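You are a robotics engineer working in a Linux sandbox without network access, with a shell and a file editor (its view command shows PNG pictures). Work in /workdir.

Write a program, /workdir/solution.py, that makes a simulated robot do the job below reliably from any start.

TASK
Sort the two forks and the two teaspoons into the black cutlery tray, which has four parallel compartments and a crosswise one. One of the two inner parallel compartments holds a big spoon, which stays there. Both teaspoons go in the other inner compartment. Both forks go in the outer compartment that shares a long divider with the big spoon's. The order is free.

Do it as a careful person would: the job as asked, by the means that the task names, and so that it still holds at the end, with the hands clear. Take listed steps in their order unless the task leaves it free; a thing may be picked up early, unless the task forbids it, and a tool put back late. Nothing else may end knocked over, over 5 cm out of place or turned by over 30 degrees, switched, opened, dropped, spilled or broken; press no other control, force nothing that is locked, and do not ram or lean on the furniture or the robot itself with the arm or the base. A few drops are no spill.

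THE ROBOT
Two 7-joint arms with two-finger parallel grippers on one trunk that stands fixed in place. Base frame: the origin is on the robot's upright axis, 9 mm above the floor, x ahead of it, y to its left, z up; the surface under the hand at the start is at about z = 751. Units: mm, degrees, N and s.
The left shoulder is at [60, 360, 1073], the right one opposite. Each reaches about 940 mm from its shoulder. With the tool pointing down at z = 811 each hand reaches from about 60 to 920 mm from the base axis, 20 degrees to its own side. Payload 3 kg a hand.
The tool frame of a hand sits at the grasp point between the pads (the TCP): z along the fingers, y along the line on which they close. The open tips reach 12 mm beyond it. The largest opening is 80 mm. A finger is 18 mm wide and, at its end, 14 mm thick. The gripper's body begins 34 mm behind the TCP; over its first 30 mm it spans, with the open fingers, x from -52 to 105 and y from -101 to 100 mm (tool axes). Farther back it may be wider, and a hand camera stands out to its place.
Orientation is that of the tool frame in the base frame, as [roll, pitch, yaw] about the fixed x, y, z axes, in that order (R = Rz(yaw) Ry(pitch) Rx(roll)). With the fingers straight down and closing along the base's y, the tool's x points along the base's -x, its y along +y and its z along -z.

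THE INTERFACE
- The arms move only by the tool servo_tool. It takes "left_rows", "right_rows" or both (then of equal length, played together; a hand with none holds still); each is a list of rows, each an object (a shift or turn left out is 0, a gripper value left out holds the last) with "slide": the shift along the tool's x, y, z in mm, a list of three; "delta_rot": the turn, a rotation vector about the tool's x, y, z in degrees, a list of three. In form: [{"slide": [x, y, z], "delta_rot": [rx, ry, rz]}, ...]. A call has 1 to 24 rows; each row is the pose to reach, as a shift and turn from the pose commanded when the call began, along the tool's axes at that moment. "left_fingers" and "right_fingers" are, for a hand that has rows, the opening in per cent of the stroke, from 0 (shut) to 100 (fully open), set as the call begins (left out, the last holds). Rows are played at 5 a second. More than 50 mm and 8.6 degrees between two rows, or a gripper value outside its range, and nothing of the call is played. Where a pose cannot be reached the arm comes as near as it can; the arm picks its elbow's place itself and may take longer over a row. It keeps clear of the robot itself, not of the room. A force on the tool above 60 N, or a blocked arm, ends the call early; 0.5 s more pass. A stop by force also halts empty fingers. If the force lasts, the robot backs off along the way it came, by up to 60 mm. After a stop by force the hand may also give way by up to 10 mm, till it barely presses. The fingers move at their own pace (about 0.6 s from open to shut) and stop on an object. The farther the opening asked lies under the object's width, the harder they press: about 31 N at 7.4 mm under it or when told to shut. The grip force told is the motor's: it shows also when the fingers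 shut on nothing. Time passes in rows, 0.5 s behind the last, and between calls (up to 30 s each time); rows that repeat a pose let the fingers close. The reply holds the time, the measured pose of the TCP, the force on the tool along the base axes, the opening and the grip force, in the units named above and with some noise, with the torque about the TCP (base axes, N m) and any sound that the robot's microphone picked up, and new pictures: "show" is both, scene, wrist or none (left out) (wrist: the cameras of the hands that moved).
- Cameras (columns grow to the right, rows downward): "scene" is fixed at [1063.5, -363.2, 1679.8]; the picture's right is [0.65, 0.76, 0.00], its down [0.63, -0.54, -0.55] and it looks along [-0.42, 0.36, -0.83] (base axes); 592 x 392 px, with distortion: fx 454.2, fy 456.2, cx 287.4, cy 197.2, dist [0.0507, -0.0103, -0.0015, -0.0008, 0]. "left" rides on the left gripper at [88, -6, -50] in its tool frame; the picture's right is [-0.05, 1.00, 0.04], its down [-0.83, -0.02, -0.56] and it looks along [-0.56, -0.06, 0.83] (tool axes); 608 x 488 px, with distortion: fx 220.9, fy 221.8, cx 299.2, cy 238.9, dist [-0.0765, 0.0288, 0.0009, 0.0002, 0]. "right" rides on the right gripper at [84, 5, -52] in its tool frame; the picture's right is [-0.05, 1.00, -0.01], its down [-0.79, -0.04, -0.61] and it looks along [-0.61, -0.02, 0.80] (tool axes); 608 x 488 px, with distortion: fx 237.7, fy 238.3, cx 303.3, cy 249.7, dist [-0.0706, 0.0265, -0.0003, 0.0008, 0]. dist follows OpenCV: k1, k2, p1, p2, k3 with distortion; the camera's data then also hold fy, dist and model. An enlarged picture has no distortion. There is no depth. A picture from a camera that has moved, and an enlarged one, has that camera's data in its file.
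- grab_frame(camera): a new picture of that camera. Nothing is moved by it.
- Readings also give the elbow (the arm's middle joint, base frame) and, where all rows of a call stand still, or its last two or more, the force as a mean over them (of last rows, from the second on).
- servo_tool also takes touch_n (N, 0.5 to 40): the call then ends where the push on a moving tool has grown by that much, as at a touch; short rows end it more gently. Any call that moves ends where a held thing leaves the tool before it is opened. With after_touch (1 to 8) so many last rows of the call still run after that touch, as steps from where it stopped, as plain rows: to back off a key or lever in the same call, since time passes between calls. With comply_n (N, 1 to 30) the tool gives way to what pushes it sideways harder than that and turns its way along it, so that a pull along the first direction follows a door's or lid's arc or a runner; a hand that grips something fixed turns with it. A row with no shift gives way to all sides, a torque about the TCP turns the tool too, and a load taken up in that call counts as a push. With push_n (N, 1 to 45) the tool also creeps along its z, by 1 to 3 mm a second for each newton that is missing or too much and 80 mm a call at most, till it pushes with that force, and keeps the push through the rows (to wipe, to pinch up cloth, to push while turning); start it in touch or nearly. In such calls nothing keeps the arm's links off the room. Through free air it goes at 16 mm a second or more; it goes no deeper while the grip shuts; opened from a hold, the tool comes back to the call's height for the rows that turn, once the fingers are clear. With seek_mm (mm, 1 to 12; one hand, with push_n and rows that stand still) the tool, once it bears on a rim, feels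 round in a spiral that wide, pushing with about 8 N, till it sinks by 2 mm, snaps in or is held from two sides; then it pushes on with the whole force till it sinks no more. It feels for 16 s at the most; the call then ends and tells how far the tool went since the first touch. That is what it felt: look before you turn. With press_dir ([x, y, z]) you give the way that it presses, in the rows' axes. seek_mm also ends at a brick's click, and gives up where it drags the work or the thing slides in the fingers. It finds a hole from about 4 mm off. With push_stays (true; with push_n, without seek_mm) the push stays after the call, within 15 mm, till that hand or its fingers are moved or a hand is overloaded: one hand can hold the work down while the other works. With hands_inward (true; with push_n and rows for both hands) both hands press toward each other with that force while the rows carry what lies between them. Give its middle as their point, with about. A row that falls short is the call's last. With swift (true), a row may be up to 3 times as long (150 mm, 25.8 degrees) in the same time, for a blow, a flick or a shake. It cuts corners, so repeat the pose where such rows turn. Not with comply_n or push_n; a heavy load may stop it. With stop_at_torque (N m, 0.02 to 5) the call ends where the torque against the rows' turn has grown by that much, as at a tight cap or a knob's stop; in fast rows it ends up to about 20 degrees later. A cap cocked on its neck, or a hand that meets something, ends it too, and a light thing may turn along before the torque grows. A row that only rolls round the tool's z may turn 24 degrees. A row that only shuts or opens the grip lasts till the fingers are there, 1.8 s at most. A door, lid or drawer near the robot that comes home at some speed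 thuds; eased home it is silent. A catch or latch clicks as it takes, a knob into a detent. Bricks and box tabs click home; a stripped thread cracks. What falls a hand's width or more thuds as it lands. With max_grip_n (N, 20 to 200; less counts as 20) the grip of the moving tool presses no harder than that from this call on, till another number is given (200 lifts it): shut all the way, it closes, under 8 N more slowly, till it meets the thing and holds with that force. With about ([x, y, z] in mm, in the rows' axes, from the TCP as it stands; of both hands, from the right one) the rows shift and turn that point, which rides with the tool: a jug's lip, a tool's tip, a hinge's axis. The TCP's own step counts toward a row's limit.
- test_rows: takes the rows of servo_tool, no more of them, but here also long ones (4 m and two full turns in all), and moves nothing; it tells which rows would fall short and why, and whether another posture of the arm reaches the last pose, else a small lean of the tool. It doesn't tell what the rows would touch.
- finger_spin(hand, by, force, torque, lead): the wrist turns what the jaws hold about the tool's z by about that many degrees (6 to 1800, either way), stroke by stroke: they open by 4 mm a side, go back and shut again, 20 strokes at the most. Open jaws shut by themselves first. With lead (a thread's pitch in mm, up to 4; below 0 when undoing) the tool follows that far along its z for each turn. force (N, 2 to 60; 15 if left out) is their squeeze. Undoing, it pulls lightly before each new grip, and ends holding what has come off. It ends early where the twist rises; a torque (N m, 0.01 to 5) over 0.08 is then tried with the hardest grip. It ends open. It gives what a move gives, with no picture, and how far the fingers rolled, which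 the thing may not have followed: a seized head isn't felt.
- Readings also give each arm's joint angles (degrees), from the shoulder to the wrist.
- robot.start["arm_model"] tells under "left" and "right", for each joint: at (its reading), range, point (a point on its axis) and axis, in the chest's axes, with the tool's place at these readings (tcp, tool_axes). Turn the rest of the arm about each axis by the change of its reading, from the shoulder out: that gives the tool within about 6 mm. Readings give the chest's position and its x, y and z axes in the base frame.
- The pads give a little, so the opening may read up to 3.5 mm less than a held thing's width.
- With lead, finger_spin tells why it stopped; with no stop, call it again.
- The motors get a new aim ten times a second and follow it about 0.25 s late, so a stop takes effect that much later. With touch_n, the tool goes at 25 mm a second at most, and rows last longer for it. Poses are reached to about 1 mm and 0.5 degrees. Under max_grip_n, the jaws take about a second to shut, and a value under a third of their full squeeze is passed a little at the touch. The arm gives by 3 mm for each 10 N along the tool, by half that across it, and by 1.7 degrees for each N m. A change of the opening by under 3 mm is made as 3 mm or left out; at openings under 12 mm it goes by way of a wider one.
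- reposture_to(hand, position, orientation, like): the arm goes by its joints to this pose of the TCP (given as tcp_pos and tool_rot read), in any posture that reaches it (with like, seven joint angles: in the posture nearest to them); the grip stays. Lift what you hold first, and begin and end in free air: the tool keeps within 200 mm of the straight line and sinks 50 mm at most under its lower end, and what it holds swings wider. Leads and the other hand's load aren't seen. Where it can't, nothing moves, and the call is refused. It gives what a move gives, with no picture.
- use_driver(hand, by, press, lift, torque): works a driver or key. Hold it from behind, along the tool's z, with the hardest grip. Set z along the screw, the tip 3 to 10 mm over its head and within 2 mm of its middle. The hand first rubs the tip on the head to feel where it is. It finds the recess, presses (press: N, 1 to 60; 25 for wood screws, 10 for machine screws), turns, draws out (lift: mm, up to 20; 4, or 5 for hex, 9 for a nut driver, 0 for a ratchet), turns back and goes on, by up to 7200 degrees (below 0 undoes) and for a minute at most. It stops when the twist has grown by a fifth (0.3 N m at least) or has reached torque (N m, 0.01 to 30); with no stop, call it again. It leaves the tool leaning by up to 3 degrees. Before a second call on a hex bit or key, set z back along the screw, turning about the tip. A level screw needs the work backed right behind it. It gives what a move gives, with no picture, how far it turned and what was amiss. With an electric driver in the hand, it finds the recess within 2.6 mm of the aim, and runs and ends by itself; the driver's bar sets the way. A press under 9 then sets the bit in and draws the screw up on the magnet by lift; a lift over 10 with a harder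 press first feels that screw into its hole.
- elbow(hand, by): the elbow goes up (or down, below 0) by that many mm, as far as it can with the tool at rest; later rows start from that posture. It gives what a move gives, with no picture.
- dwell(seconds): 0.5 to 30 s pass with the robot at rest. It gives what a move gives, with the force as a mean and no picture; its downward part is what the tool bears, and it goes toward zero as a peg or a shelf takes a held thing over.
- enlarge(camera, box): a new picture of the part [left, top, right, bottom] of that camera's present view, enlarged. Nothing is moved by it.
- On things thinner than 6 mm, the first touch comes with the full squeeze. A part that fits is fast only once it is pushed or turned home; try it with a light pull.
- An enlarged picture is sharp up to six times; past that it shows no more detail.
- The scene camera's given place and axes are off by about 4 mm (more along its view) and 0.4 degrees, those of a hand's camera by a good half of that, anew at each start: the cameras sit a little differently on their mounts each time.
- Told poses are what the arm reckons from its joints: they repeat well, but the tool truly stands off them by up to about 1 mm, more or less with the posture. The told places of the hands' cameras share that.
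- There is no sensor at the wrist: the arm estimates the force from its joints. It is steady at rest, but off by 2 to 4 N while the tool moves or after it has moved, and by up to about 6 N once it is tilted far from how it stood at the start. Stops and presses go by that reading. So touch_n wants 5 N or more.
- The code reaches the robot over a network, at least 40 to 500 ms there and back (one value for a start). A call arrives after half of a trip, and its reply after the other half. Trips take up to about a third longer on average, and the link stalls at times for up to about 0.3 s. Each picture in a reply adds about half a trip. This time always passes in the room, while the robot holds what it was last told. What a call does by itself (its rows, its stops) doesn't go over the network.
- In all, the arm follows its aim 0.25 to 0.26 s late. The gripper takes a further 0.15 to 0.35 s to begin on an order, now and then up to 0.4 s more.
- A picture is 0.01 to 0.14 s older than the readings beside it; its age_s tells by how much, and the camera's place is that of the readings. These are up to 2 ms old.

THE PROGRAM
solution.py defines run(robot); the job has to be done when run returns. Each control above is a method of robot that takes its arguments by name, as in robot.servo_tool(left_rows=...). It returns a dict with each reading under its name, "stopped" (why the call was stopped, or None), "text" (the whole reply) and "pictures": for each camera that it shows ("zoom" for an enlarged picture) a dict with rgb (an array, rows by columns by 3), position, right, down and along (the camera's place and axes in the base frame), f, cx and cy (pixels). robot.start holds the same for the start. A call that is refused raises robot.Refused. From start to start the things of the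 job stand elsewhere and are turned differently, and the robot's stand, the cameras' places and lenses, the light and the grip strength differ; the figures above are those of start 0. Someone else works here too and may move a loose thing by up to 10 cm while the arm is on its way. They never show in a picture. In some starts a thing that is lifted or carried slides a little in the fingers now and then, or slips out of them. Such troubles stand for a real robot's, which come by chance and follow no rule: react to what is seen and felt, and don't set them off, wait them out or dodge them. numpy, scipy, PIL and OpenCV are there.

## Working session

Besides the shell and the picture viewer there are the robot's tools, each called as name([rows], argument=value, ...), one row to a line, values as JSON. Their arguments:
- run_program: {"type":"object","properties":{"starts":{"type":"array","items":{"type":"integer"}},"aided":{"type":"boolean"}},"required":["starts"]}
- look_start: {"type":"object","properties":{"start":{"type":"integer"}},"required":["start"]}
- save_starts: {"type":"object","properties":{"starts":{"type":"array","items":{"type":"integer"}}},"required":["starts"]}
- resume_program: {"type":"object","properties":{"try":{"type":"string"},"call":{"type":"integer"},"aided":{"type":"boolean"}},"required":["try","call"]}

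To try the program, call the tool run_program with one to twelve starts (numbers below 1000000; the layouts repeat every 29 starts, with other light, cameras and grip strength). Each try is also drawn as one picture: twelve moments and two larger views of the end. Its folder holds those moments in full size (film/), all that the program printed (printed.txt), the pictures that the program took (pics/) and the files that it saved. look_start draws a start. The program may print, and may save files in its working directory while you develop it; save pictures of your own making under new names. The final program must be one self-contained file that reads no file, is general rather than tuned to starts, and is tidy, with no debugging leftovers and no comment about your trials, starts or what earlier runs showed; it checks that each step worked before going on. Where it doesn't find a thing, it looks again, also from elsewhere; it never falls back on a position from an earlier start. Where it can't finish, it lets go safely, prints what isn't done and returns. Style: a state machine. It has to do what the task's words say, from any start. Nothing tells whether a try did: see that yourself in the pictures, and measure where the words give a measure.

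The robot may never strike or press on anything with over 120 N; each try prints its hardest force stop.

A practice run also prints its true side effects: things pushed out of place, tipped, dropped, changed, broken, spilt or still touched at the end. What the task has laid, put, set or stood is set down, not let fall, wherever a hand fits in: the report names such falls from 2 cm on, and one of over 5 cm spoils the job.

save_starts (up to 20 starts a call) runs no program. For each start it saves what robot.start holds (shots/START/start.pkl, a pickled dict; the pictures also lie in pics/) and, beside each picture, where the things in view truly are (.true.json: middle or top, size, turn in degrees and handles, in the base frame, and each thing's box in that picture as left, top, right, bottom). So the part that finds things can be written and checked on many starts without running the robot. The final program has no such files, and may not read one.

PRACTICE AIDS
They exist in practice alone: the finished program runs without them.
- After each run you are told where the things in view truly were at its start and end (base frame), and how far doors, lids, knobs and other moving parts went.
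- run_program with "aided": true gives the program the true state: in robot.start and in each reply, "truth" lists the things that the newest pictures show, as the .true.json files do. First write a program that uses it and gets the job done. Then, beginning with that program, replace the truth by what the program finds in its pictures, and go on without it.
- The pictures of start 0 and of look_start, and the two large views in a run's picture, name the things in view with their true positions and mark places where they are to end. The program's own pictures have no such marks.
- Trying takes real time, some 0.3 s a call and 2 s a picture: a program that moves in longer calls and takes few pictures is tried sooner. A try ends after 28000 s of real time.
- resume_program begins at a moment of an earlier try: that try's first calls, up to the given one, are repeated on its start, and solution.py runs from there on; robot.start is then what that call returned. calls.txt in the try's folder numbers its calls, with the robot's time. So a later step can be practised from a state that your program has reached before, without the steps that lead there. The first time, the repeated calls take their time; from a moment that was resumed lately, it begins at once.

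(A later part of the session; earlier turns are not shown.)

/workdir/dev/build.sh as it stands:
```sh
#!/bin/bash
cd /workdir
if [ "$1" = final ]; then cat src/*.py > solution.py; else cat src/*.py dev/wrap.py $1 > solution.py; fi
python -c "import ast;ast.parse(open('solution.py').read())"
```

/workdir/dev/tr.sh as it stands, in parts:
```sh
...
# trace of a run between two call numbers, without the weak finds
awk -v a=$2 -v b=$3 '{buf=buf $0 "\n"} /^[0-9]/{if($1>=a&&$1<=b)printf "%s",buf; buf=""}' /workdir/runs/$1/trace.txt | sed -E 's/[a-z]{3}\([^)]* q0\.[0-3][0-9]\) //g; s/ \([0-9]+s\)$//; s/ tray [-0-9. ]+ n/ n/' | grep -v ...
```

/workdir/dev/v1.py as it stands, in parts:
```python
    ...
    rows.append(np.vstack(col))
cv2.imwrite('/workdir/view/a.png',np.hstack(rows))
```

```bash
cd /workdir && for s in 104 94 97; do echo == $s; grep -v "found\|CHOOSE\|APPROACH\|AIM" runs/026_start$s/trace.txt | sed -n '/COUNT_PILE/,$p' | sed -E 's/ \([0-9]+s\)$//; s/ tray [-0-9. ]+ n/ n/' | cut -c1-130 | head -48; done
```

```text
== 104
163 COUNT_PILE r 
163 CHECK_TRAY r  n[1, 2]
169 INSPECT r tea(749,-43,4 a-98 s1 r0 L141 q0.71)
175 PLAN r [749 -43 28 -38 0 0] by [-8.  1.  0.]
   # 179 STOP touch [[749.1, -43.4, 787.9]]
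175 SLIDE r 
   TRUE teas [733, -41, 767] a -94.0 tilt 13
   TRUE teas [741, -44, 768] a -99.0 tilt 4
180 CHECK_TRAY r  n[1, 2]
187 INSPECT r tea(741,-44,7 a-99 s2 r2 L139 q0.74)
193 PLAN r c3.7 [741 -45 23 81 0 2] o14 False lane 1
   # 198 STOP touch [[741.4, -43.9, 784.9]]
196 GRASP r w18.7 odd inf felt-seen -0.4
201 INSPECT r tea(741,-42,4 a-99 s0 r-0 L143 q0.70)
207 PLAN r c7.6 [741 -43 22 81 0 0] o14 False lane 1
   # 211 STOP touch [[742.4, -42.5, 784.8]]
209 GRASP r w19.3 odd inf felt-seen -0.4
214 INSPECT r tea(741,-43,4 a-99 s0 r-1 L140 q0.71)
220 PLAN r c12.5 [742 -28 22 81 0 0] o12.5 False lane 1
   # 224 STOP touch [[742.6, -27.2, 782.9]]
222 GRASP r w17.2 odd inf felt-seen -0.4
227 INSPECT r tea(742,-44,7 a-98 s2 r-1 L140 q0.75)
233 PLAN r c13.3 [741 -45 23 82 0 2] o12.5 False lane 1
   # 237 STOP touch [[741.6, -44.0, 784.7]]
235 GRASP r w16.4 odd inf felt-seen -0.4
240 INSPECT r tea(741,-44,4 a-98 s1 r-1 L141 q0.72)
246 PLAN l c10.3 [741 -45 22 -98 0 -1] o12.5 False lane 1
   # 251 STOP touch [[741.3, -46.0, 782.6]]
249 GRASP l w16.8 odd inf felt-seen 0.0
   TRUE teas [737, -44, 767] a -95.0 tilt 13
254 INSPECT r 
261 PUT_OFF r 
261 COUNT_PILE r 
261 CHECK_TRAY r  n[2, 2]
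267 INSPECT r for(604,-31,6 a84 s-1 r1 L189 q0.66)
273 PLAN r c5.0 [604 -29 22 84 0 1] o14 False lane 3
275 GRASP r w6.3 odd inf felt-seen -0.4
278 CARRY r hold 2,16,0,-1 c0.6 [603 -33 20 86 0 0] low22 w6.3
   TRUE fork [603, -34, 855] a 86.0 tilt 2
   TRUE fork [603, -34, 851] a 86.0 tilt 1
281 SET_DOWN r 
   TRUE fork [603, -34, 773] a 85.0 tilt 0
   TRUE fork [603, -34, 770] a 85.0 tilt 0
287 CHECK_TRAY r  n[2, 2]
293 FINISH r 
== 94
179 COUNT_PILE l 
179 CHECK_TRAY l  n[2, 2]
185 INSPECT l for(533,87,8 a99 s1 r2 L182 q0.72)
191 PLAN l c6.3 [532 88 24 -81 -8 1] o14 False lane 3
   # 195 STOP touch [[532.6, 87.9, 792.9]]
193 GRASP l w18.0 odd inf felt-seen -0.2
198 INSPECT l for(533,86,6 a99 s1 r1 L182 q0.71)
204 PLAN l c8.9 [533 76 21 -81 -4 1] o12.5 False lane 3
   # 207 STOP touch [[533.4, 75.6, 791.1]]
206 GRASP l w16.5 odd inf felt-seen -0.2
210 INSPECT l for(534,85,7 a100 s2 r0 L182 q0.71)
216 PLAN r c8.5 [531 86 21 100 4 -2] o12.5 False lane 3
   # 221 STOP touch [[532.1, 86.1, 790.5]]
219 GRASP r w17.6 odd inf felt-seen 0.5
   TRUE fork [535, 90, 782] a 103.0 tilt 2
224 INSPECT l for(536,89,5 a103 s3 r1 L182 q0.75)
231 PLAN l [537 89 27 -197 0 0] by [-7. -1.  0.]
   # 234 STOP touch [[537.1, 88.2, 795.5]]
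231 SLIDE l 
   TRUE fork [529, 89, 782] a 103.0 tilt 2
   TRUE fork [524, 87, 780] a 95.0 tilt 0
235 CHECK_TRAY l  n[2, 2]
242 INSPECT l for(530,89,5 a103 s2 r1 L182 q0.74)
248 PLAN l c7.8 [529 90 18 -77 0 2] o11.461367563405076 True lane 3
   # 251 STOP touch [[529.9, 90.0, 792.1]]
250 GRASP l w15.8 odd inf felt-seen -0.2
254 INSPECT l for(531,89,5 a103 s2 r2 L182 q0.73)
260 PLAN l c12.2 [529 90 18 -77 0 2] o11.391415536139462 True lane 3
   # 263 STOP touch [[529.2, 89.9, 791.8]]
262 GRASP l w16.0 odd inf felt-seen -0.2
266 INSPECT l 
272 PUT_OFF l 
272 FINISH l 
== 97
162 COUNT_PILE l 
162 CHECK_TRAY l  n[1, 2]
168 INSPECT r tea(638,-33,4 a4 s0 r-2 L142 q0.60)
176 PLAN r [638 -33 28 64 0 0] by [-0.  7.  0.]
   # 179 STOP touch [[638.9, -32.2, 791.2]]
176 SLIDE r 
   TRUE teas [637, -26, 773] a 5.0 tilt 2
   TRUE teas [635, -18, 771] a 0.0 tilt 18
180 CHECK_TRAY r  n[1, 2]
187 INSPECT r tea(636,-26,4 a5 s1 r-0 L140 q0.64)
193 PLAN r c4.9 [637 -26 23 185 0 1] o10.327862288762276 False lane 1
   # 196 STOP touch [[638.1, -25.1, 788.2]]
195 GRASP r w14.8 odd inf felt-seen 0.2
199 INSPECT r tea(636,-26,4 a4 s1 r-4 L141 q0.63)
205 PLAN r c6.2 [637 -26 23 4 0 -1] o10.327862288762276 False lane 1
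   # 210 STOP touch [[637.9, -25.8, 788.1]]
208 GRASP r w15.1 odd inf felt-seen 0.2
213 INSPECT r tea(638,-26,4 a5 s0 r-1 L142 q0.62)
219 PLAN r c8.8 [640 -26 22 185 0 0] o10.328049603987992 False lane 1
   # 224 STOP touch [[640.1, -25.0, 788.5]]
222 GRASP r w14.7 odd inf felt-seen 0.2
227 INSPECT r tea(637,-26,6 a4 s3 r-2 L141 q0.65)
233 PLAN r c10.9 [638 -26 24 4 0 -3] o10.103713462987827 False lane 1
   # 238 STOP touch [[638.3, -25.7, 788.0]]
236 GRASP r w14.6 odd inf felt-seen 0.2
241 INSPECT r tea(640,-26,4 a4 s0 r-3 L142 q0.60)
247 PLAN r c13.5 [641 -26 23 184 0 0] o10.101616420218193 False lane 1
   # 252 STOP touch [[641.8, -24.7, 788.6]]
250 GRASP r w15.2 odd inf felt-seen 0.2
255 INSPECT r 
261 PUT_OFF r 
261 COUNT_PILE r 
261 CHECK_TRAY r  n[2, 2]
267 INSPECT l for(631,104,6 a0 s-1 r3 L202 q0.73)
275 PLAN l c7.8 [633 106 23 -180 0 -1] o10.25232307339337 False lane 3
   # 279 STOP touch [[634.0, 105.6, 790.9]]
278 GRASP l w14.6 odd inf felt-seen -0.1
282 INSPECT l for(628,103,7 a0 s-1 r3 L203 q0.75)
288 PLAN l c9.0 [618 105 23 -180 0 -1] o10.25232307339337 False lane 3
   # 292 STOP touch [[618.3, 104.5, 786.3]]
290 GRASP l w15.2 odd inf felt-seen -0.1
295 INSPECT l for(627,104,3 a0 s0 r-3 L207 q0.73)
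301 PLAN l c9.6 [629 106 22 0 0 -0] o10.38105219447229 False lane 3
   # 306 STOP touch [[629.3, 105.3, 790.3]]
304 GRASP l w15.7 odd inf felt-seen -0.1
309 INSPECT l for(629,104,6 a1 s-3 r7 L216 q0.72)
315 PLAN l c11.9 [632 106 23 -179 0 -3] o10.245146247937043 False lane 3
   # 319 STOP touch [[631.8, 105.5, 791.1]]
```

```bash
cd /workdir && cat src/f_plan.py
```

```text
# ------------------------------------------------------------------- planning

LAST_RESORT = 100.0  # the cost of a grasp with the very ends of the fingers
OFF_CENTRE = 3.0     # how far a handle may lie beside the middle of the narrowest opening


@dataclass(frozen=True)
class Hold:
    """How a piece sits in the hand: the tool's place and pitch in the piece's own frame.

    sense is 1 with the head on the camera's side, else -1.
    """

    along: float
    above: float
    pitch: float
    sense: int

    @classmethod
    def between(cls, pose, piece):
        sense = 1 if abs(wrapped(pose.heading - piece.yaw)) > 90 else -1
        offset = pose.place - piece.middle
        own = complex(offset @ direction(piece.yaw), offset[2]) * np.exp(-1j * np.radians(piece.slope))
        return cls(own.real, own.imag, pose.pitch - sense * piece.slope, sense)

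    def width(self, piece):
        """The handle's width between the fingers."""
        return 2 * piece.length * piece.kind.half_width(self.along / piece.length)

    def taken_over(self, piece):
        """The hold of a second hand that takes a face-down piece from its other side."""
        along = max(self.along + HANDS_APART, BALANCE_SHARE * piece.length)
        if along > 0.06 * piece.length:
            along = self.along - HANDS_APART
        above = piece.length * piece.kind.height(along / piece.length) + TIP - BEST_BITE
        return Hold(along, above, 0.0, self.sense)


@dataclass(frozen=True)
class Grasp:
    """Where to shut the fingers. With by_feel, the hand first goes down till it touches."""

    cost: float
    pose: Pose
    opening: float
    by_feel: bool


@dataclass(frozen=True)
class SetDown:
    """Where the held piece meets the lane's floor, and how low the hand may go there."""

    cost: float
    pose: Pose
    lowest: float
    piece: Piece


def strain(arm, pose):
    """The cost of stretching for a pose and for the one above it from which it is approached."""
    over = max(arm.overreach(pose), arm.overreach(pose.raised(CARRY_HEIGHT)))
    return np.inf if over > 0 else 0.12 * max(over + 25, 0)


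def tip_depth(pose, opening):
    """How far the fingers' lowest corner is under the tool's point."""
    return -min((corners(box) @ pose.turn[2]).min() for box in finger_boxes(opening)[:2])


class LanePlanner:
    """Finds where in a lane an arm can best set a piece down."""

    END_GAP = 14.0

    def __init__(self, arm, tray, lane, mate_yaw):
        """mate_yaw is the way that a piece already in the lane points, or None."""
        self.arm, self.tray, self.lane, self.mate_yaw = arm, tray, lane, mate_yaw
        self.tops = tray.wall_tops()
        self.hand_poses = cache(self.hand_poses)

    def hand_poses(self, station, heading, pitch, opening):
        """The poses in reach at a place along the lane, each with its cost.

        They are as low as leaves the fingers room to open this far.
        """
        options = []
        for roll in (0, 3, -3, 6, -6, 8, -8, 10, -10, 13, -13, 17, -17):
            place = self.tray.to_table(self.tray.lane_middle(self.lane) + (station, 0, 16))
            pose = Pose(*place, heading, roll, pitch)
            across = self.tray.axes[1]
            pose = self.arm.twisted_to(pose.shifted(across * 26 * (pose.turn[:, 2] @ across)))
            if pose is None or self.arm.overreach(pose) > 5:
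                continue
            lowest = self.arm.lowest(pose, opening, self.tops, 0.0)
            pose = replace(pose, z=max(lowest, Tray.FLOOR + tip_depth(pose, opening) - 4))
            options.append((0.25 * abs(roll) + strain(self.arm, pose), pose))
            if options[-1][0] == 0:
                break
        return options

    def best(self, piece, hold, avoid=()):
        """The best set-down for a piece held this way, away from those that failed; or None."""
        slack = np.ptp(self.tray.lane_ends) / 2 - piece.length / 2
        opening = np.ceil(2 * (hold.width(piece) + LET_GO)) / 2
        plans = []
        for way, station in itertools.product((1, -1), range(-120, 121, 6)):
            shift = station - way * hold.along
            if abs(shift) > max(slack - self.END_GAP, 4):
                continue
            yaw = self.tray.yaw + 90 * (1 - way)
            cost = 0.02 * abs(shift) + 0.15 * max(28 - slack + abs(shift), 0)
            if self.mate_yaw is not None and abs(wrapped(yaw - self.mate_yaw)) > 90:
                cost += 2
            heading = yaw + 90 * (1 + hold.sense)
            for effort, low in self.hand_poses(station, heading, round(hold.pitch), opening):
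                pose = replace(low, z=Tray.FLOOR + hold.above)
                fall = max(low.z - pose.z, 0)
                total = cost + effort + 0.4 * fall + 1.5 * max(fall - 10, 0)
                total += 6 * sum(alike(pose, other) for other in avoid)
                x, y, _ = pose.place - hold.along * direction(yaw)
                laid = replace(piece, x=x, y=y, z=Tray.FLOOR, yaw=yaw, slope=0)
                if np.isfinite(total):
                    plans.append(SetDown(total, pose, low.z, laid))
        return min(plans, key=lambda plan: plan.cost, default=None)


def alike(a, b):
    return apart(a.place, b.place) < 12 and abs(wrapped(a.heading - b.heading)) < 30


def grasp_at(arm, piece, tray, tops, share, sense, pitch, roll, jaws):
    """The deepest grasp at this place on the handle with this lean of the hand, or None.

    jaws holds the opening, and by how much its middle lies beside the handle.
    """
    opening, aside = jaws
    handle = piece.spine(share)[0] + aside * direction(piece.yaw + 90)
    pose = Pose(*handle, piece.yaw + 90 * (1 + sense), roll, pitch + sense * piece.slope)
    pose = arm.twisted_to(pose.shifted(-pose.turn[:, 2] * (TIP - BEST_BITE)))
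    if pose is None or not -8 < pose.pitch < 42 or arm.overreach(pose) > 5:
        return None
    on_ground = tray.ground(handle) + tip_depth(pose, opening) + GROUND_GAP
    height = max(pose.z, on_ground, arm.lowest(pose, opening, tops, 2.0 if opening > 15 else -1.0))
    bite = BEST_BITE + (height - pose.z) * pose.turn[2, 2] - HANDLE_WIDTH / 2 * abs(pose.turn[2, 1])
    grounded = height < on_ground + 0.5
    if bite < (2 if roll else -1):
        return None
    pose = replace(pose, z=height)
    cost = 0.4 * (BEST_BITE - bite) + 1.5 * max(5 - bite, 0) + strain(arm, pose)
    if bite < 2 and not grounded:
        cost += LAST_RESORT
    return Grasp(cost, pose, opening, by_feel=grounded or bite < 2)


def plan_grasp(arm, lanes, piece, tops, avoid, bound):
    """The cheapest grasp under the bound that also lets the piece be set down in the lane, or None.

    If the lane's planner is for the other arm, the piece is handed over on the way.
    """
    def wish(share, sense, pitch, roll, jaws):
        return (14 * abs(share - BALANCE_SHARE) + 0.5 * (1 - sense) + 0.15 * abs(pitch)
                + 0.3 * abs(roll) + 0.2 * (24 - jaws[0]) + 1.5 * abs(jaws[1]))

    choices = []
    for share in BALANCE_SHARE - np.arange(0, 0.45, 0.06):
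        settings = [(24, 0), (14, 0), (12.5, 2), (12.5, -2)]
        to_middle = lanes.tray.centring(piece.spine(share)[0]) @ direction(piece.yaw + 90)
        if abs(to_middle) < OFF_CENTRE and lanes.tray.covers(piece.middle):
            opening = max(lanes.tray.snug_opening, HANDLE_WIDTH + 2.5)
            play = (opening - HANDLE_WIDTH - 0.5) / 2
            settings.append((opening, np.clip(to_middle, -play, play)))
        choices += itertools.product([share], (1, -1), (-20, -6, 0, 6, 12, 18, 24, 32),
                                     (0, 4, -4, 8, -8, 12, -12, 17, -17), settings)
    set_down = cache(lambda *hold: lanes.best(piece, Hold(*hold)))
    best = None
    for choice in sorted(choices, key=lambda choice: wish(*choice)):
        if wish(*choice) >= bound:
            break
        grasp = grasp_at(arm, piece, lanes.tray, tops, *choice)
        if grasp is None:
            continue
        cost = wish(*choice) + grasp.cost + 4 * sum(alike(grasp.pose, other) for other in avoid)
        if cost >= bound:
            continue
        hold = Hold.between(grasp.pose, piece)
        if lanes.arm is not arm:
            hold = hold.taken_over(piece)
        plan = set_down(round(hold.along), round(hold.above), round(hold.pitch), hold.sense)
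        if plan:
            cost += plan.cost + 0.006 * abs(plan.pose.heading - grasp.pose.heading)
            if cost < bound:
                best, bound = replace(grasp, cost=cost), cost
    return best


def plan_handover(giver, piece, hold):
    """The poses in which both hands hold a face-down piece, upright between them."""
    taken = hold.taken_over(piece)
    wrist_droop = giver.wrist_behind * np.sin(np.radians(max(hold.pitch, 0)))
    height = CARRY_HEIGHT + max(piece.length / 2 + abs(hold.along), 110 + wrist_droop)
    offer = Pose(giver.shoulder[0] + 520, 0, height, 90 * giver.side, 0, 90 + hold.pitch)
    gap = hold.above + taken.above - 2 * ROLL_AXIS * piece.length
    rise = hold.sense * (taken.along - hold.along)
    return offer, Pose(offer.x, -giver.side * gap, height + rise, -offer.heading, 0, 90)


def way_into_the_open(arm, piece, tray, tops, on_table):
    """The shift that gives a piece's handle the most room.

    On the table, the piece stays between the tray and the places known to be on the table.
    """
    handle = max(piece.spine((BALANCE_SHARE, -0.25)), key=lambda point: point[2])
    if tray.covers(piece.middle, -Tray.RIM):
        return tray.centring(handle)
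    walls = KDTree(tops[tops[:, 2] > piece.z + 3, :2])
    outline = piece.outline()
    outline = outline[outline[:, 2] < outline[:, 2].min() + 22]
    feet = tray.to_table(tray.border(Tray.WALL, 0)[:, 0])
    table = cv2.convexHull(np.vstack([handle + 3 * SPOKES, feet, *on_table])[:, :2].astype(np.float32))

    def room(points):
        return np.min(walls.query(points[..., :2])[0])

    def free(shift):
        return (room(outline + shift) > min(room(outline), 5) - 1.5
                and not tray.covers(piece.middle + shift)
                and cv2.pointPolygonTest(table, tuple((handle + shift)[:2]), False) > 0)

    def merit(shift):
        stretch = max(arm.overreach(Pose(*(handle + shift), 0)) + 25, 0)
        return min(room(handle + shift), 115) - stretch - 0.15 * np.linalg.norm(shift)

    shifts = [shift for way in SPOKES for shift in itertools.takewhile(free, np.outer(range(3, 91, 3), way))]
    return max([np.zeros(3), *shifts], key=merit)


def plan_slide(arm, piece, tops, shift):
    """Where the shut fingertips can press on a piece to give it this shift, or None.

    Other cutlery that lies in the way is pushed aside.
    """
    def clear(pose, obstacles):
        return np.isfinite(strain(arm, pose)) and arm.lowest(pose, 0, obstacles, 1.5) < pose.z - 3

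    walls = tops[tops[:, 2] > 24]
    leans = sorted(itertools.product((0, 12, -12, 24, -24), (0, 12, -12, 24, 36)), key=np.linalg.norm)
    tips = np.vstack([corners(box) for box in finger_boxes(0)[:2]])
    spots = piece.spine((0, -0.15, 0.33, -0.35))
    ahead = shift / np.linalg.norm(shift)
    spots = [*spots, spots[0] + 6 * ahead, spots[2] + 12 * ahead]
    for lean, spot, turn in itertools.product(leans, spots, range(0, 360, 15)):
        pose = Pose(*spot, piece.yaw + turn, *lean)
        ends = tips @ pose.turn.T
        pose = arm.twisted_to(pose.shifted(-ends[ends[:, 2] < ends[:, 2].min() + 0.1].mean(0)), 5)
        if pose and clear(pose, tops) and all(clear(pose.shifted(by), walls) for by in (shift / 2, shift)):
            return pose
    return None
```

```bash
cd /workdir && dev/build.sh final && cp solution.py dev/final_v3.py && wc -l solution.py && md5sum solution.py && (python -m pyflakes solution.py 2>&1 | head -5); grep -n -i "open(\|pickle\|truth\|imwrite\|probe:\|debug\|start [0-9]" solution.py; grep -n "print(" solution.py; tail -8 solution.py
```

```text
1925 solution.py
6af72a6a8a4adc5085b990a144fd3e86  solution.py
python3.13: No module named pyflakes
1375:def way_into_the_open(arm, piece, tray, tops, on_table):
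1722:        shift = way_into_the_open(self.arm, self.piece, self.tray, self.tops, self.on_table)
1034:            print(f"A move of the {self.name} arm was refused: {refusal}")
1917:                print(f"Not done: {left} {kind.name}(s) not laid in the right compartment.")
        return State.END


def run(robot):
    job = Job(robot)
    state = State.SURVEY
    while state is not State.END:
        state = job.step(state)
```

run_program(starts=[123,124,125,126,127,128,129,130], aided=false)

```text
start 123: the program ran to its end; ended at 335 s after 140 calls; force stops 0; side effects: none; picture: runs/027_start123/film.png
truly, at the start (base frame, mm): fork middle [665.0, 531.0, 776.0], turned 51.0 degrees; cutlery tray top [528.0, 87.0, 769.0], turned 6.0 degrees; fork middle [492.0, 544.0, 776.0], turned 103.0 degrees; teaspoon middle [642.0, -154.0, 772.0], turned 167.0 degrees; cutlery tray top [660.0, 101.0, 769.0], turned 6.0 degrees; teaspoon middle [736.0, -323.0, 772.0], turned 21.0 degrees; cutlery tray middle [623.0, 133.0, 789.0], turned 6.0 degrees; spoon middle [594.0, 94.0, 778.0], turned 96.0 degrees; bowl of chopped crab stick middle [817.0, 450.0, 801.0], turned -42.0 degrees
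truly, at the end (base frame, mm): fork middle [526.0, 85.0, 780.0], turned 96.0 degrees; cutlery tray top [530.0, 87.0, 769.0], turned 7.0 degrees; fork middle [531.0, 84.0, 783.0], turned 97.0 degrees; teaspoon middle [685.0, 54.0, 776.0], turned 104.0 degrees; cutlery tray top [662.0, 102.0, 769.0], turned 7.0 degrees; teaspoon middle [657.0, 102.0, 776.0], turned 93.0 degrees; bowl of chopped crab stick middle [817.0, 450.0, 801.0], turned -42.0 degrees

start 124: the program ran to its end; ended at 385 s after 167 calls; force stops 0; side effects: none; picture: runs/027_start124/film.png
truly, at the start (base frame, mm): fork middle [701.0, 321.0, 770.0], turned 1.0 degrees; cutlery tray top [758.0, -23.0, 762.0], turned 98.0 degrees; fork middle [676.0, 458.0, 770.0], turned 153.0 degrees; teaspoon middle [739.0, -184.0, 766.0], turned 17.0 degrees; cutlery tray top [739.0, 117.0, 762.0], turned 98.0 degrees; teaspoon middle [784.0, -432.0, 766.0], turned -121.0 degrees; cutlery tray middle [713.0, 78.0, 782.0], turned 98.0 degrees; spoon middle [749.0, 47.0, 771.0], turned -172.0 degrees; black caviar jar lid middle [890.0, -289.0, 763.0], turned -141.0 degrees
truly, at the end (base frame, mm): fork middle [756.0, -26.0, 774.0], turned 7.0 degrees; cutlery tray top [758.0, -24.0, 762.0], turned 98.0 degrees; fork middle [757.0, -25.0, 778.0], turned 6.0 degrees; teaspoon middle [708.0, 113.0, 769.0], turned 7.0 degrees; cutlery tray top [740.0, 117.0, 762.0], turned 98.0 degrees; teaspoon middle [708.0, 114.0, 773.0], turned 11.0 degrees; bowl of chopped egg middle [864.0, 558.0, 795.0], turned -58.0 degrees

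start 125: the program ran to its end; ended at 430 s after 194 calls; force stops 0; side effects: none; picture: runs/027_start125/film.png
truly, at the start (base frame, mm): fork middle [777.0, 285.0, 776.0], turned 178.0 degrees; cutlery tray top [718.0, -71.0, 768.0], turned 88.0 degrees; fork middle [647.0, 410.0, 776.0], turned 163.0 degrees; teaspoon middle [604.0, -265.0, 771.0], turned 109.0 degrees; cutlery tray top [723.0, 71.0, 768.0], turned 88.0 degrees; teaspoon middle [709.0, -349.0, 771.0], turned -65.0 degrees; spoon middle [720.0, 0.0, 777.0], turned 178.0 degrees; cutlery tray middle [691.0, 36.0, 790.0], turned 88.0 degrees; red caviar jar lid middle [830.0, -256.0, 769.0], turned -78.0 degrees; opened jar of red caviar middle [935.0, -211.0, 791.0], turned -139.0 degrees; bowl of chopped crab stick middle [885.0, 382.0, 801.0], turned -84.0 degrees; black caviar jar lid middle [895.0, -366.0, 769.0], turned -40.0 degrees
truly, at the end (base frame, mm): fork middle [714.0, -70.0, 784.0], turned 177.0 degrees; cutlery tray top [718.0, -71.0, 768.0], turned 88.0 degrees; fork middle [711.0, -69.0, 780.0], turned 178.0 degrees; teaspoon middle [697.0, 77.0, 779.0], turned 180.0 degrees; cutlery tray top [723.0, 71.0, 768.0], turned 88.0 degrees; teaspoon middle [698.0, 73.0, 775.0], turned 179.0 degrees; bowl of chopped egg middle [838.0, 521.0, 801.0], turned -60.0 degrees

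start 126: the program ran to its end; ended at 271 s after 137 calls; force stops 0; side effects: none; picture: runs/027_start126/film.png
truly, at the start (base frame, mm): fork middle [718.0, 227.0, 770.0], turned 25.0 degrees; cutlery tray top [632.0, 107.0, 764.0], turned -89.0 degrees; fork middle [596.0, 428.0, 770.0], turned 20.0 degrees; teaspoon middle [669.0, -250.0, 766.0], turned -148.0 degrees; cutlery tray top [634.0, -24.0, 764.0], turned -89.0 degrees; teaspoon middle [594.0, -428.0, 766.0], turned -27.0 degrees; cutlery tray middle [667.0, 9.0, 786.0], turned -89.0 degrees; spoon middle [633.0, 41.0, 772.0], turned 1.0 degrees; red caviar jar lid middle [803.0, -209.0, 764.0], turned -89.0 degrees; black caviar jar lid middle [804.0, -359.0, 764.0], turned -93.0 degrees
truly, at the end (base frame, mm): fork middle [633.0, 106.0, 778.0], turned 2.0 degrees; cutlery tray top [632.0, 105.0, 764.0], turned -89.0 degrees; fork middle [634.0, 107.0, 774.0], turned 1.0 degrees; teaspoon middle [635.0, -17.0, 773.0], turned -3.0 degrees; cutlery tray top [635.0, -25.0, 764.0], turned -89.0 degrees; teaspoon middle [633.0, -24.0, 771.0], turned 1.0 degrees; black caviar jar lid middle [804.0, -359.0, 764.0], turned -93.0 degrees

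start 127: the program ran to its end; ended at 286 s after 137 calls; force stops 0; side effects: none; picture: runs/027_start127/film.png
truly, at the start (base frame, mm): fork middle [634.0, 296.0, 765.0], turned 1.0 degrees; cutlery tray top [586.0, 180.0, 757.0], turned -80.0 degrees; fork middle [645.0, 651.0, 765.0], turned -85.0 degrees; teaspoon middle [684.0, -95.0, 760.0], turned 20.0 degrees; cutlery tray top [608.0, 52.0, 757.0], turned -80.0 degrees; teaspoon middle [669.0, -285.0, 760.0], turned -55.0 degrees; cutlery tray middle [634.0, 90.0, 777.0], turned -80.0 degrees; spoon middle [597.0, 116.0, 766.0], turned 10.0 degrees; red caviar jar lid middle [800.0, -182.0, 758.0], turned -138.0 degrees
truly, at the end (base frame, mm): fork middle [587.0, 178.0, 773.0], turned 9.0 degrees; cutlery tray top [587.0, 177.0, 757.0], turned -80.0 degrees; fork middle [585.0, 177.0, 769.0], turned 10.0 degrees; teaspoon middle [609.0, 50.0, 768.0], turned 11.0 degrees; cutlery tray top [609.0, 49.0, 757.0], turned -80.0 degrees; teaspoon middle [607.0, 49.0, 764.0], turned 8.0 degrees

start 128: the program ran to its end; ended at 629 s after 243 calls; force stops 0; side effects: none; picture: runs/027_start128/film.png
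truly, at the start (base frame, mm): fork middle [728.0, 176.0, 767.0], turned 20.0 degrees; cutlery tray top [784.0, -78.0, 760.0], turned 177.0 degrees; fork middle [722.0, 449.0, 767.0], turned 103.0 degrees; teaspoon middle [491.0, -454.0, 763.0], turned -102.0 degrees; cutlery tray top [646.0, -71.0, 760.0], turned 177.0 degrees; teaspoon middle [595.0, -558.0, 763.0], turned 65.0 degrees; black caviar jar lid middle [740.0, -440.0, 760.0], turned -83.0 degrees; cutlery tray middle [679.0, -104.0, 782.0], turned 177.0 degrees; red caviar jar lid middle [784.0, -363.0, 760.0], turned -80.0 degrees; spoon middle [715.0, -75.0, 769.0], turned -93.0 degrees; opened jar of red caviar middle [892.0, -392.0, 783.0], turned -143.0 degrees
truly, at the end (base frame, mm): fork middle [783.0, -94.0, 771.0], turned -93.0 degrees; cutlery tray top [785.0, -78.0, 760.0], turned 177.0 degrees; fork middle [786.0, -80.0, 777.0], turned 87.0 degrees; teaspoon middle [647.0, -71.0, 767.0], turned -93.0 degrees; cutlery tray top [646.0, -71.0, 760.0], turned 177.0 degrees; teaspoon middle [653.0, -72.0, 769.0], turned -96.0 degrees; black caviar jar lid middle [740.0, -440.0, 760.0], turned -83.0 degrees; red caviar jar lid middle [784.0, -363.0, 760.0], turned -80.0 degrees

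start 129: the program ran to its end; ended at 294 s after 136 calls; force stops 0; side effects: none; picture: runs/027_start129/film.png
truly, at the start (base frame, mm): fork middle [678.0, 284.0, 764.0], turned -2.0 degrees; cutlery tray top [823.0, 34.0, 757.0], turned 179.0 degrees; fork middle [616.0, 404.0, 764.0], turned 136.0 degrees; teaspoon middle [640.0, -297.0, 760.0], turned 108.0 degrees; cutlery tray top [681.0, 35.0, 757.0], turned 179.0 degrees; teaspoon middle [705.0, -412.0, 760.0], turned -169.0 degrees; cutlery tray middle [716.0, 4.0, 779.0], turned 179.0 degrees; red caviar jar lid middle [833.0, -233.0, 757.0], turned -85.0 degrees; spoon middle [752.0, 34.0, 766.0], turned -91.0 degrees; black caviar jar lid middle [853.0, -374.0, 757.0], turned -96.0 degrees
truly, at the end (base frame, mm): fork middle [834.0, 42.0, 768.0], turned 91.0 degrees; cutlery tray top [823.0, 34.0, 757.0], turned 179.0 degrees; fork middle [828.0, 40.0, 772.0], turned 90.0 degrees; teaspoon middle [683.0, 34.0, 764.0], turned -94.0 degrees; cutlery tray top [681.0, 35.0, 757.0], turned 179.0 degrees; teaspoon middle [677.0, 33.0, 766.0], turned -91.0 degrees

start 130: the program ran to its end; ended at 482 s after 237 calls; force stops 0; side effects: none; picture: runs/027_start130/film.png
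truly, at the start (base frame, mm): fork middle [723.0, 221.0, 775.0], turned -20.0 degrees; cutlery tray top [674.0, 36.0, 767.0], turned -97.0 degrees; fork middle [723.0, 360.0, 775.0], turned 122.0 degrees; teaspoon middle [578.0, -340.0, 770.0], turned -87.0 degrees; cutlery tray top [656.0, -106.0, 767.0], turned -97.0 degrees; teaspoon middle [582.0, -534.0, 770.0], turned 136.0 degrees; spoon middle [665.0, -35.0, 775.0], turned -7.0 degrees; cutlery tray middle [693.0, -74.0, 786.0], turned -97.0 degrees; red caviar jar lid middle [778.0, -373.0, 767.0], turned -50.0 degrees; black caviar jar lid middle [774.0, -478.0, 767.0], turned -124.0 degrees
truly, at the end (base frame, mm): fork middle [677.0, 38.0, 778.0], turned -7.0 degrees; cutlery tray top [674.0, 39.0, 767.0], turned -97.0 degrees; fork middle [676.0, 39.0, 783.0], turned -7.0 degrees; teaspoon middle [640.0, -100.0, 774.0], turned -12.0 degrees; cutlery tray top [656.0, -103.0, 767.0], turned -97.0 degrees; teaspoon middle [687.0, -95.0, 774.0], turned -16.0 degrees; black caviar jar lid middle [774.0, -478.0, 767.0], turned -124.0 degrees; red caviar jar lid middle [778.0, -373.0, 767.0], turned -50.0 degrees
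```

```bash
cd /workdir && cat dev/ends.py | head -40; ls runs/027_start123; for s in 123 124 125 126 127 128 129 130; do echo "$s: [$(cat runs/027_start$s/printed.txt)] $(grep -c servo runs/027_start$s/calls.txt)"; done; head -3 runs/027_start128/calls.txt; grep -v "servo_tool$\|grab_frame$\|enlarge$" runs/027_start1*/calls.txt | head -20
```

```text
from lib import *
for d in sorted(glob.glob('/workdir/runs/'+sys.argv[1])):
    L=runlog(os.path.basename(d)); P=[p for p in pics(L) if p['state']=='CHECK_TRAY' and not p['zoom']]
    if not P: continue
    T,z=true_tray(L); out=[]
    for n in('fork','teaspoon'):
        c=sorted([t for t in P[-1]['truth'] if t['name']==n and T.covers(t['centre'])],key=lambda t:t['centre'][2])
        if len(c)==2: dd=T.axes@np.subtract(c[1]['centre'],c[0]['centre']); out.append(f"{n[:4]} d{dd[0]:4.0f}{dd[1]:4.0f}{dd[2]:3.0f} a{sol.wrapped(c[1]['yaw']-c[0]['yaw']):5.0f} tilt {c[0]['tilt']:3d} {c[1]['tilt']:3d}")
    print(f'{d[14:]:12}',' | '.join(out))
calls.txt
film
film.png
pics
printed.txt
solution.py
123: [] 84
124: [] 105
125: [] 121
126: [] 85
127: [] 85
128: [] 149
129: [] 84
130: [] 141
1 3.1 s servo_tool
2 5.8 s servo_tool
3 6.1 s grab_frame
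```

View /workdir/runs/027_start123/film.png

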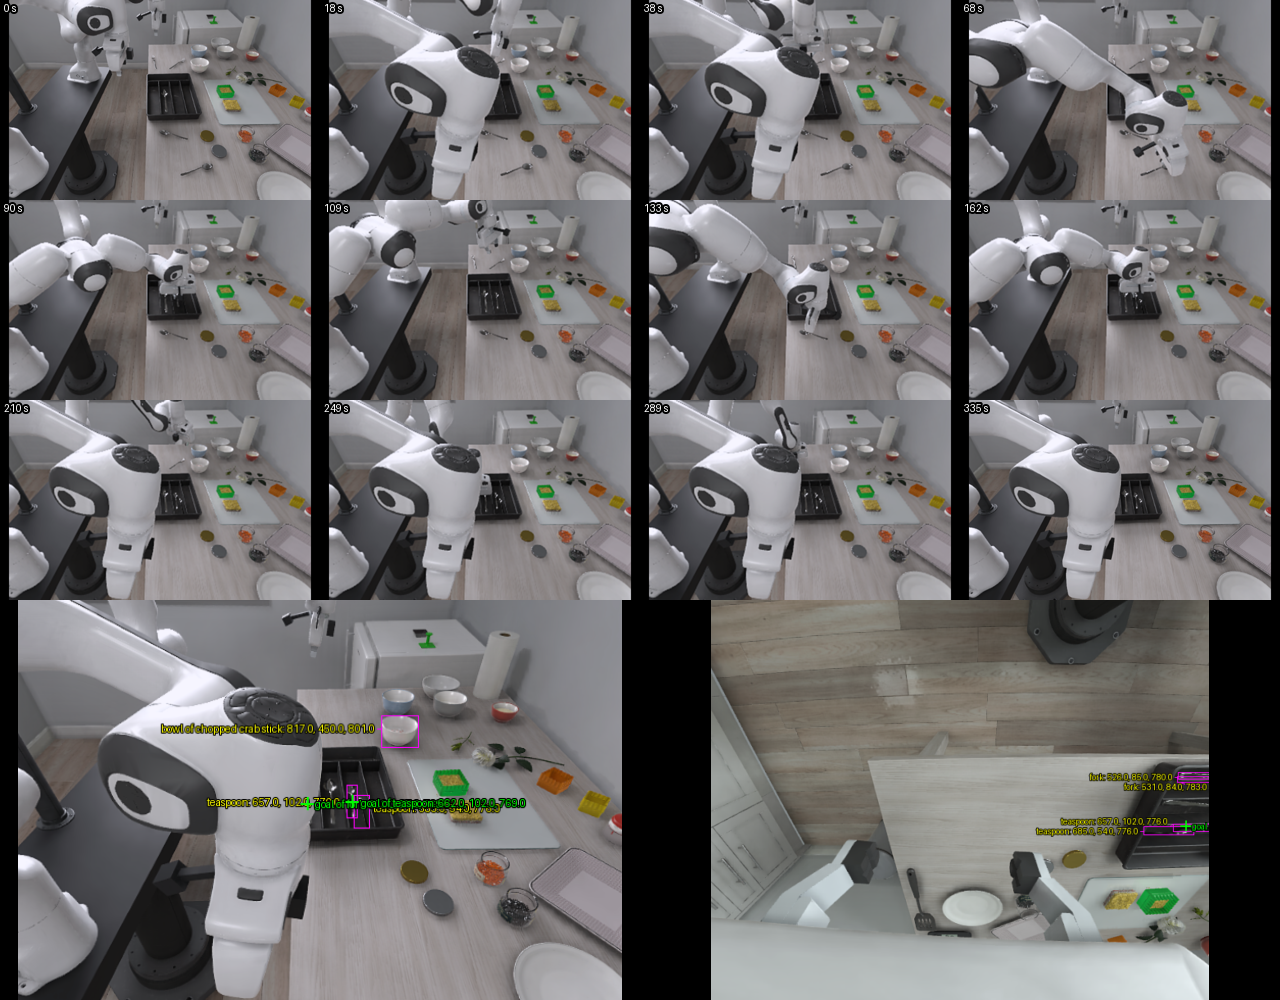

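```bash
cd /workdir && cat > dev/last.py <<'EOF'
import sys,glob,cv2,numpy as np
ims=[]
for d in sorted(glob.glob('/workdir/runs/'+sys.argv[1])):
    f=sorted(glob.glob(d+'/pics/*_zoom.png'))[-1]; im=cv2.imread(f); s=min(400/im.shape[1],400/im.shape[0]); im=cv2.resize(im,None,fx=s,fy=s,interpolation=cv2.INTER_AREA)
    im=(255*(im/255.)**0.65).astype(np.uint8)
    c=np.zeros((400,400,3),np.uint8); c[:im.shape[0],:im.shape[1]]=im; cv2.putText(c,d.split('start')[-1],(5,22),0,0.7,(0,255,255),2); ims.append(c)
while len(ims)%4: ims.append(np.zeros_like(ims[0]))
cv2.imwrite('/workdir/view/'+sys.argv[2],np.vstack([np.hstack(ims[i:i+4]) for i in range(0,len(ims),4)]))
EOF
python dev/last.py '027_*' last027.png
```

```text
(no output)
```

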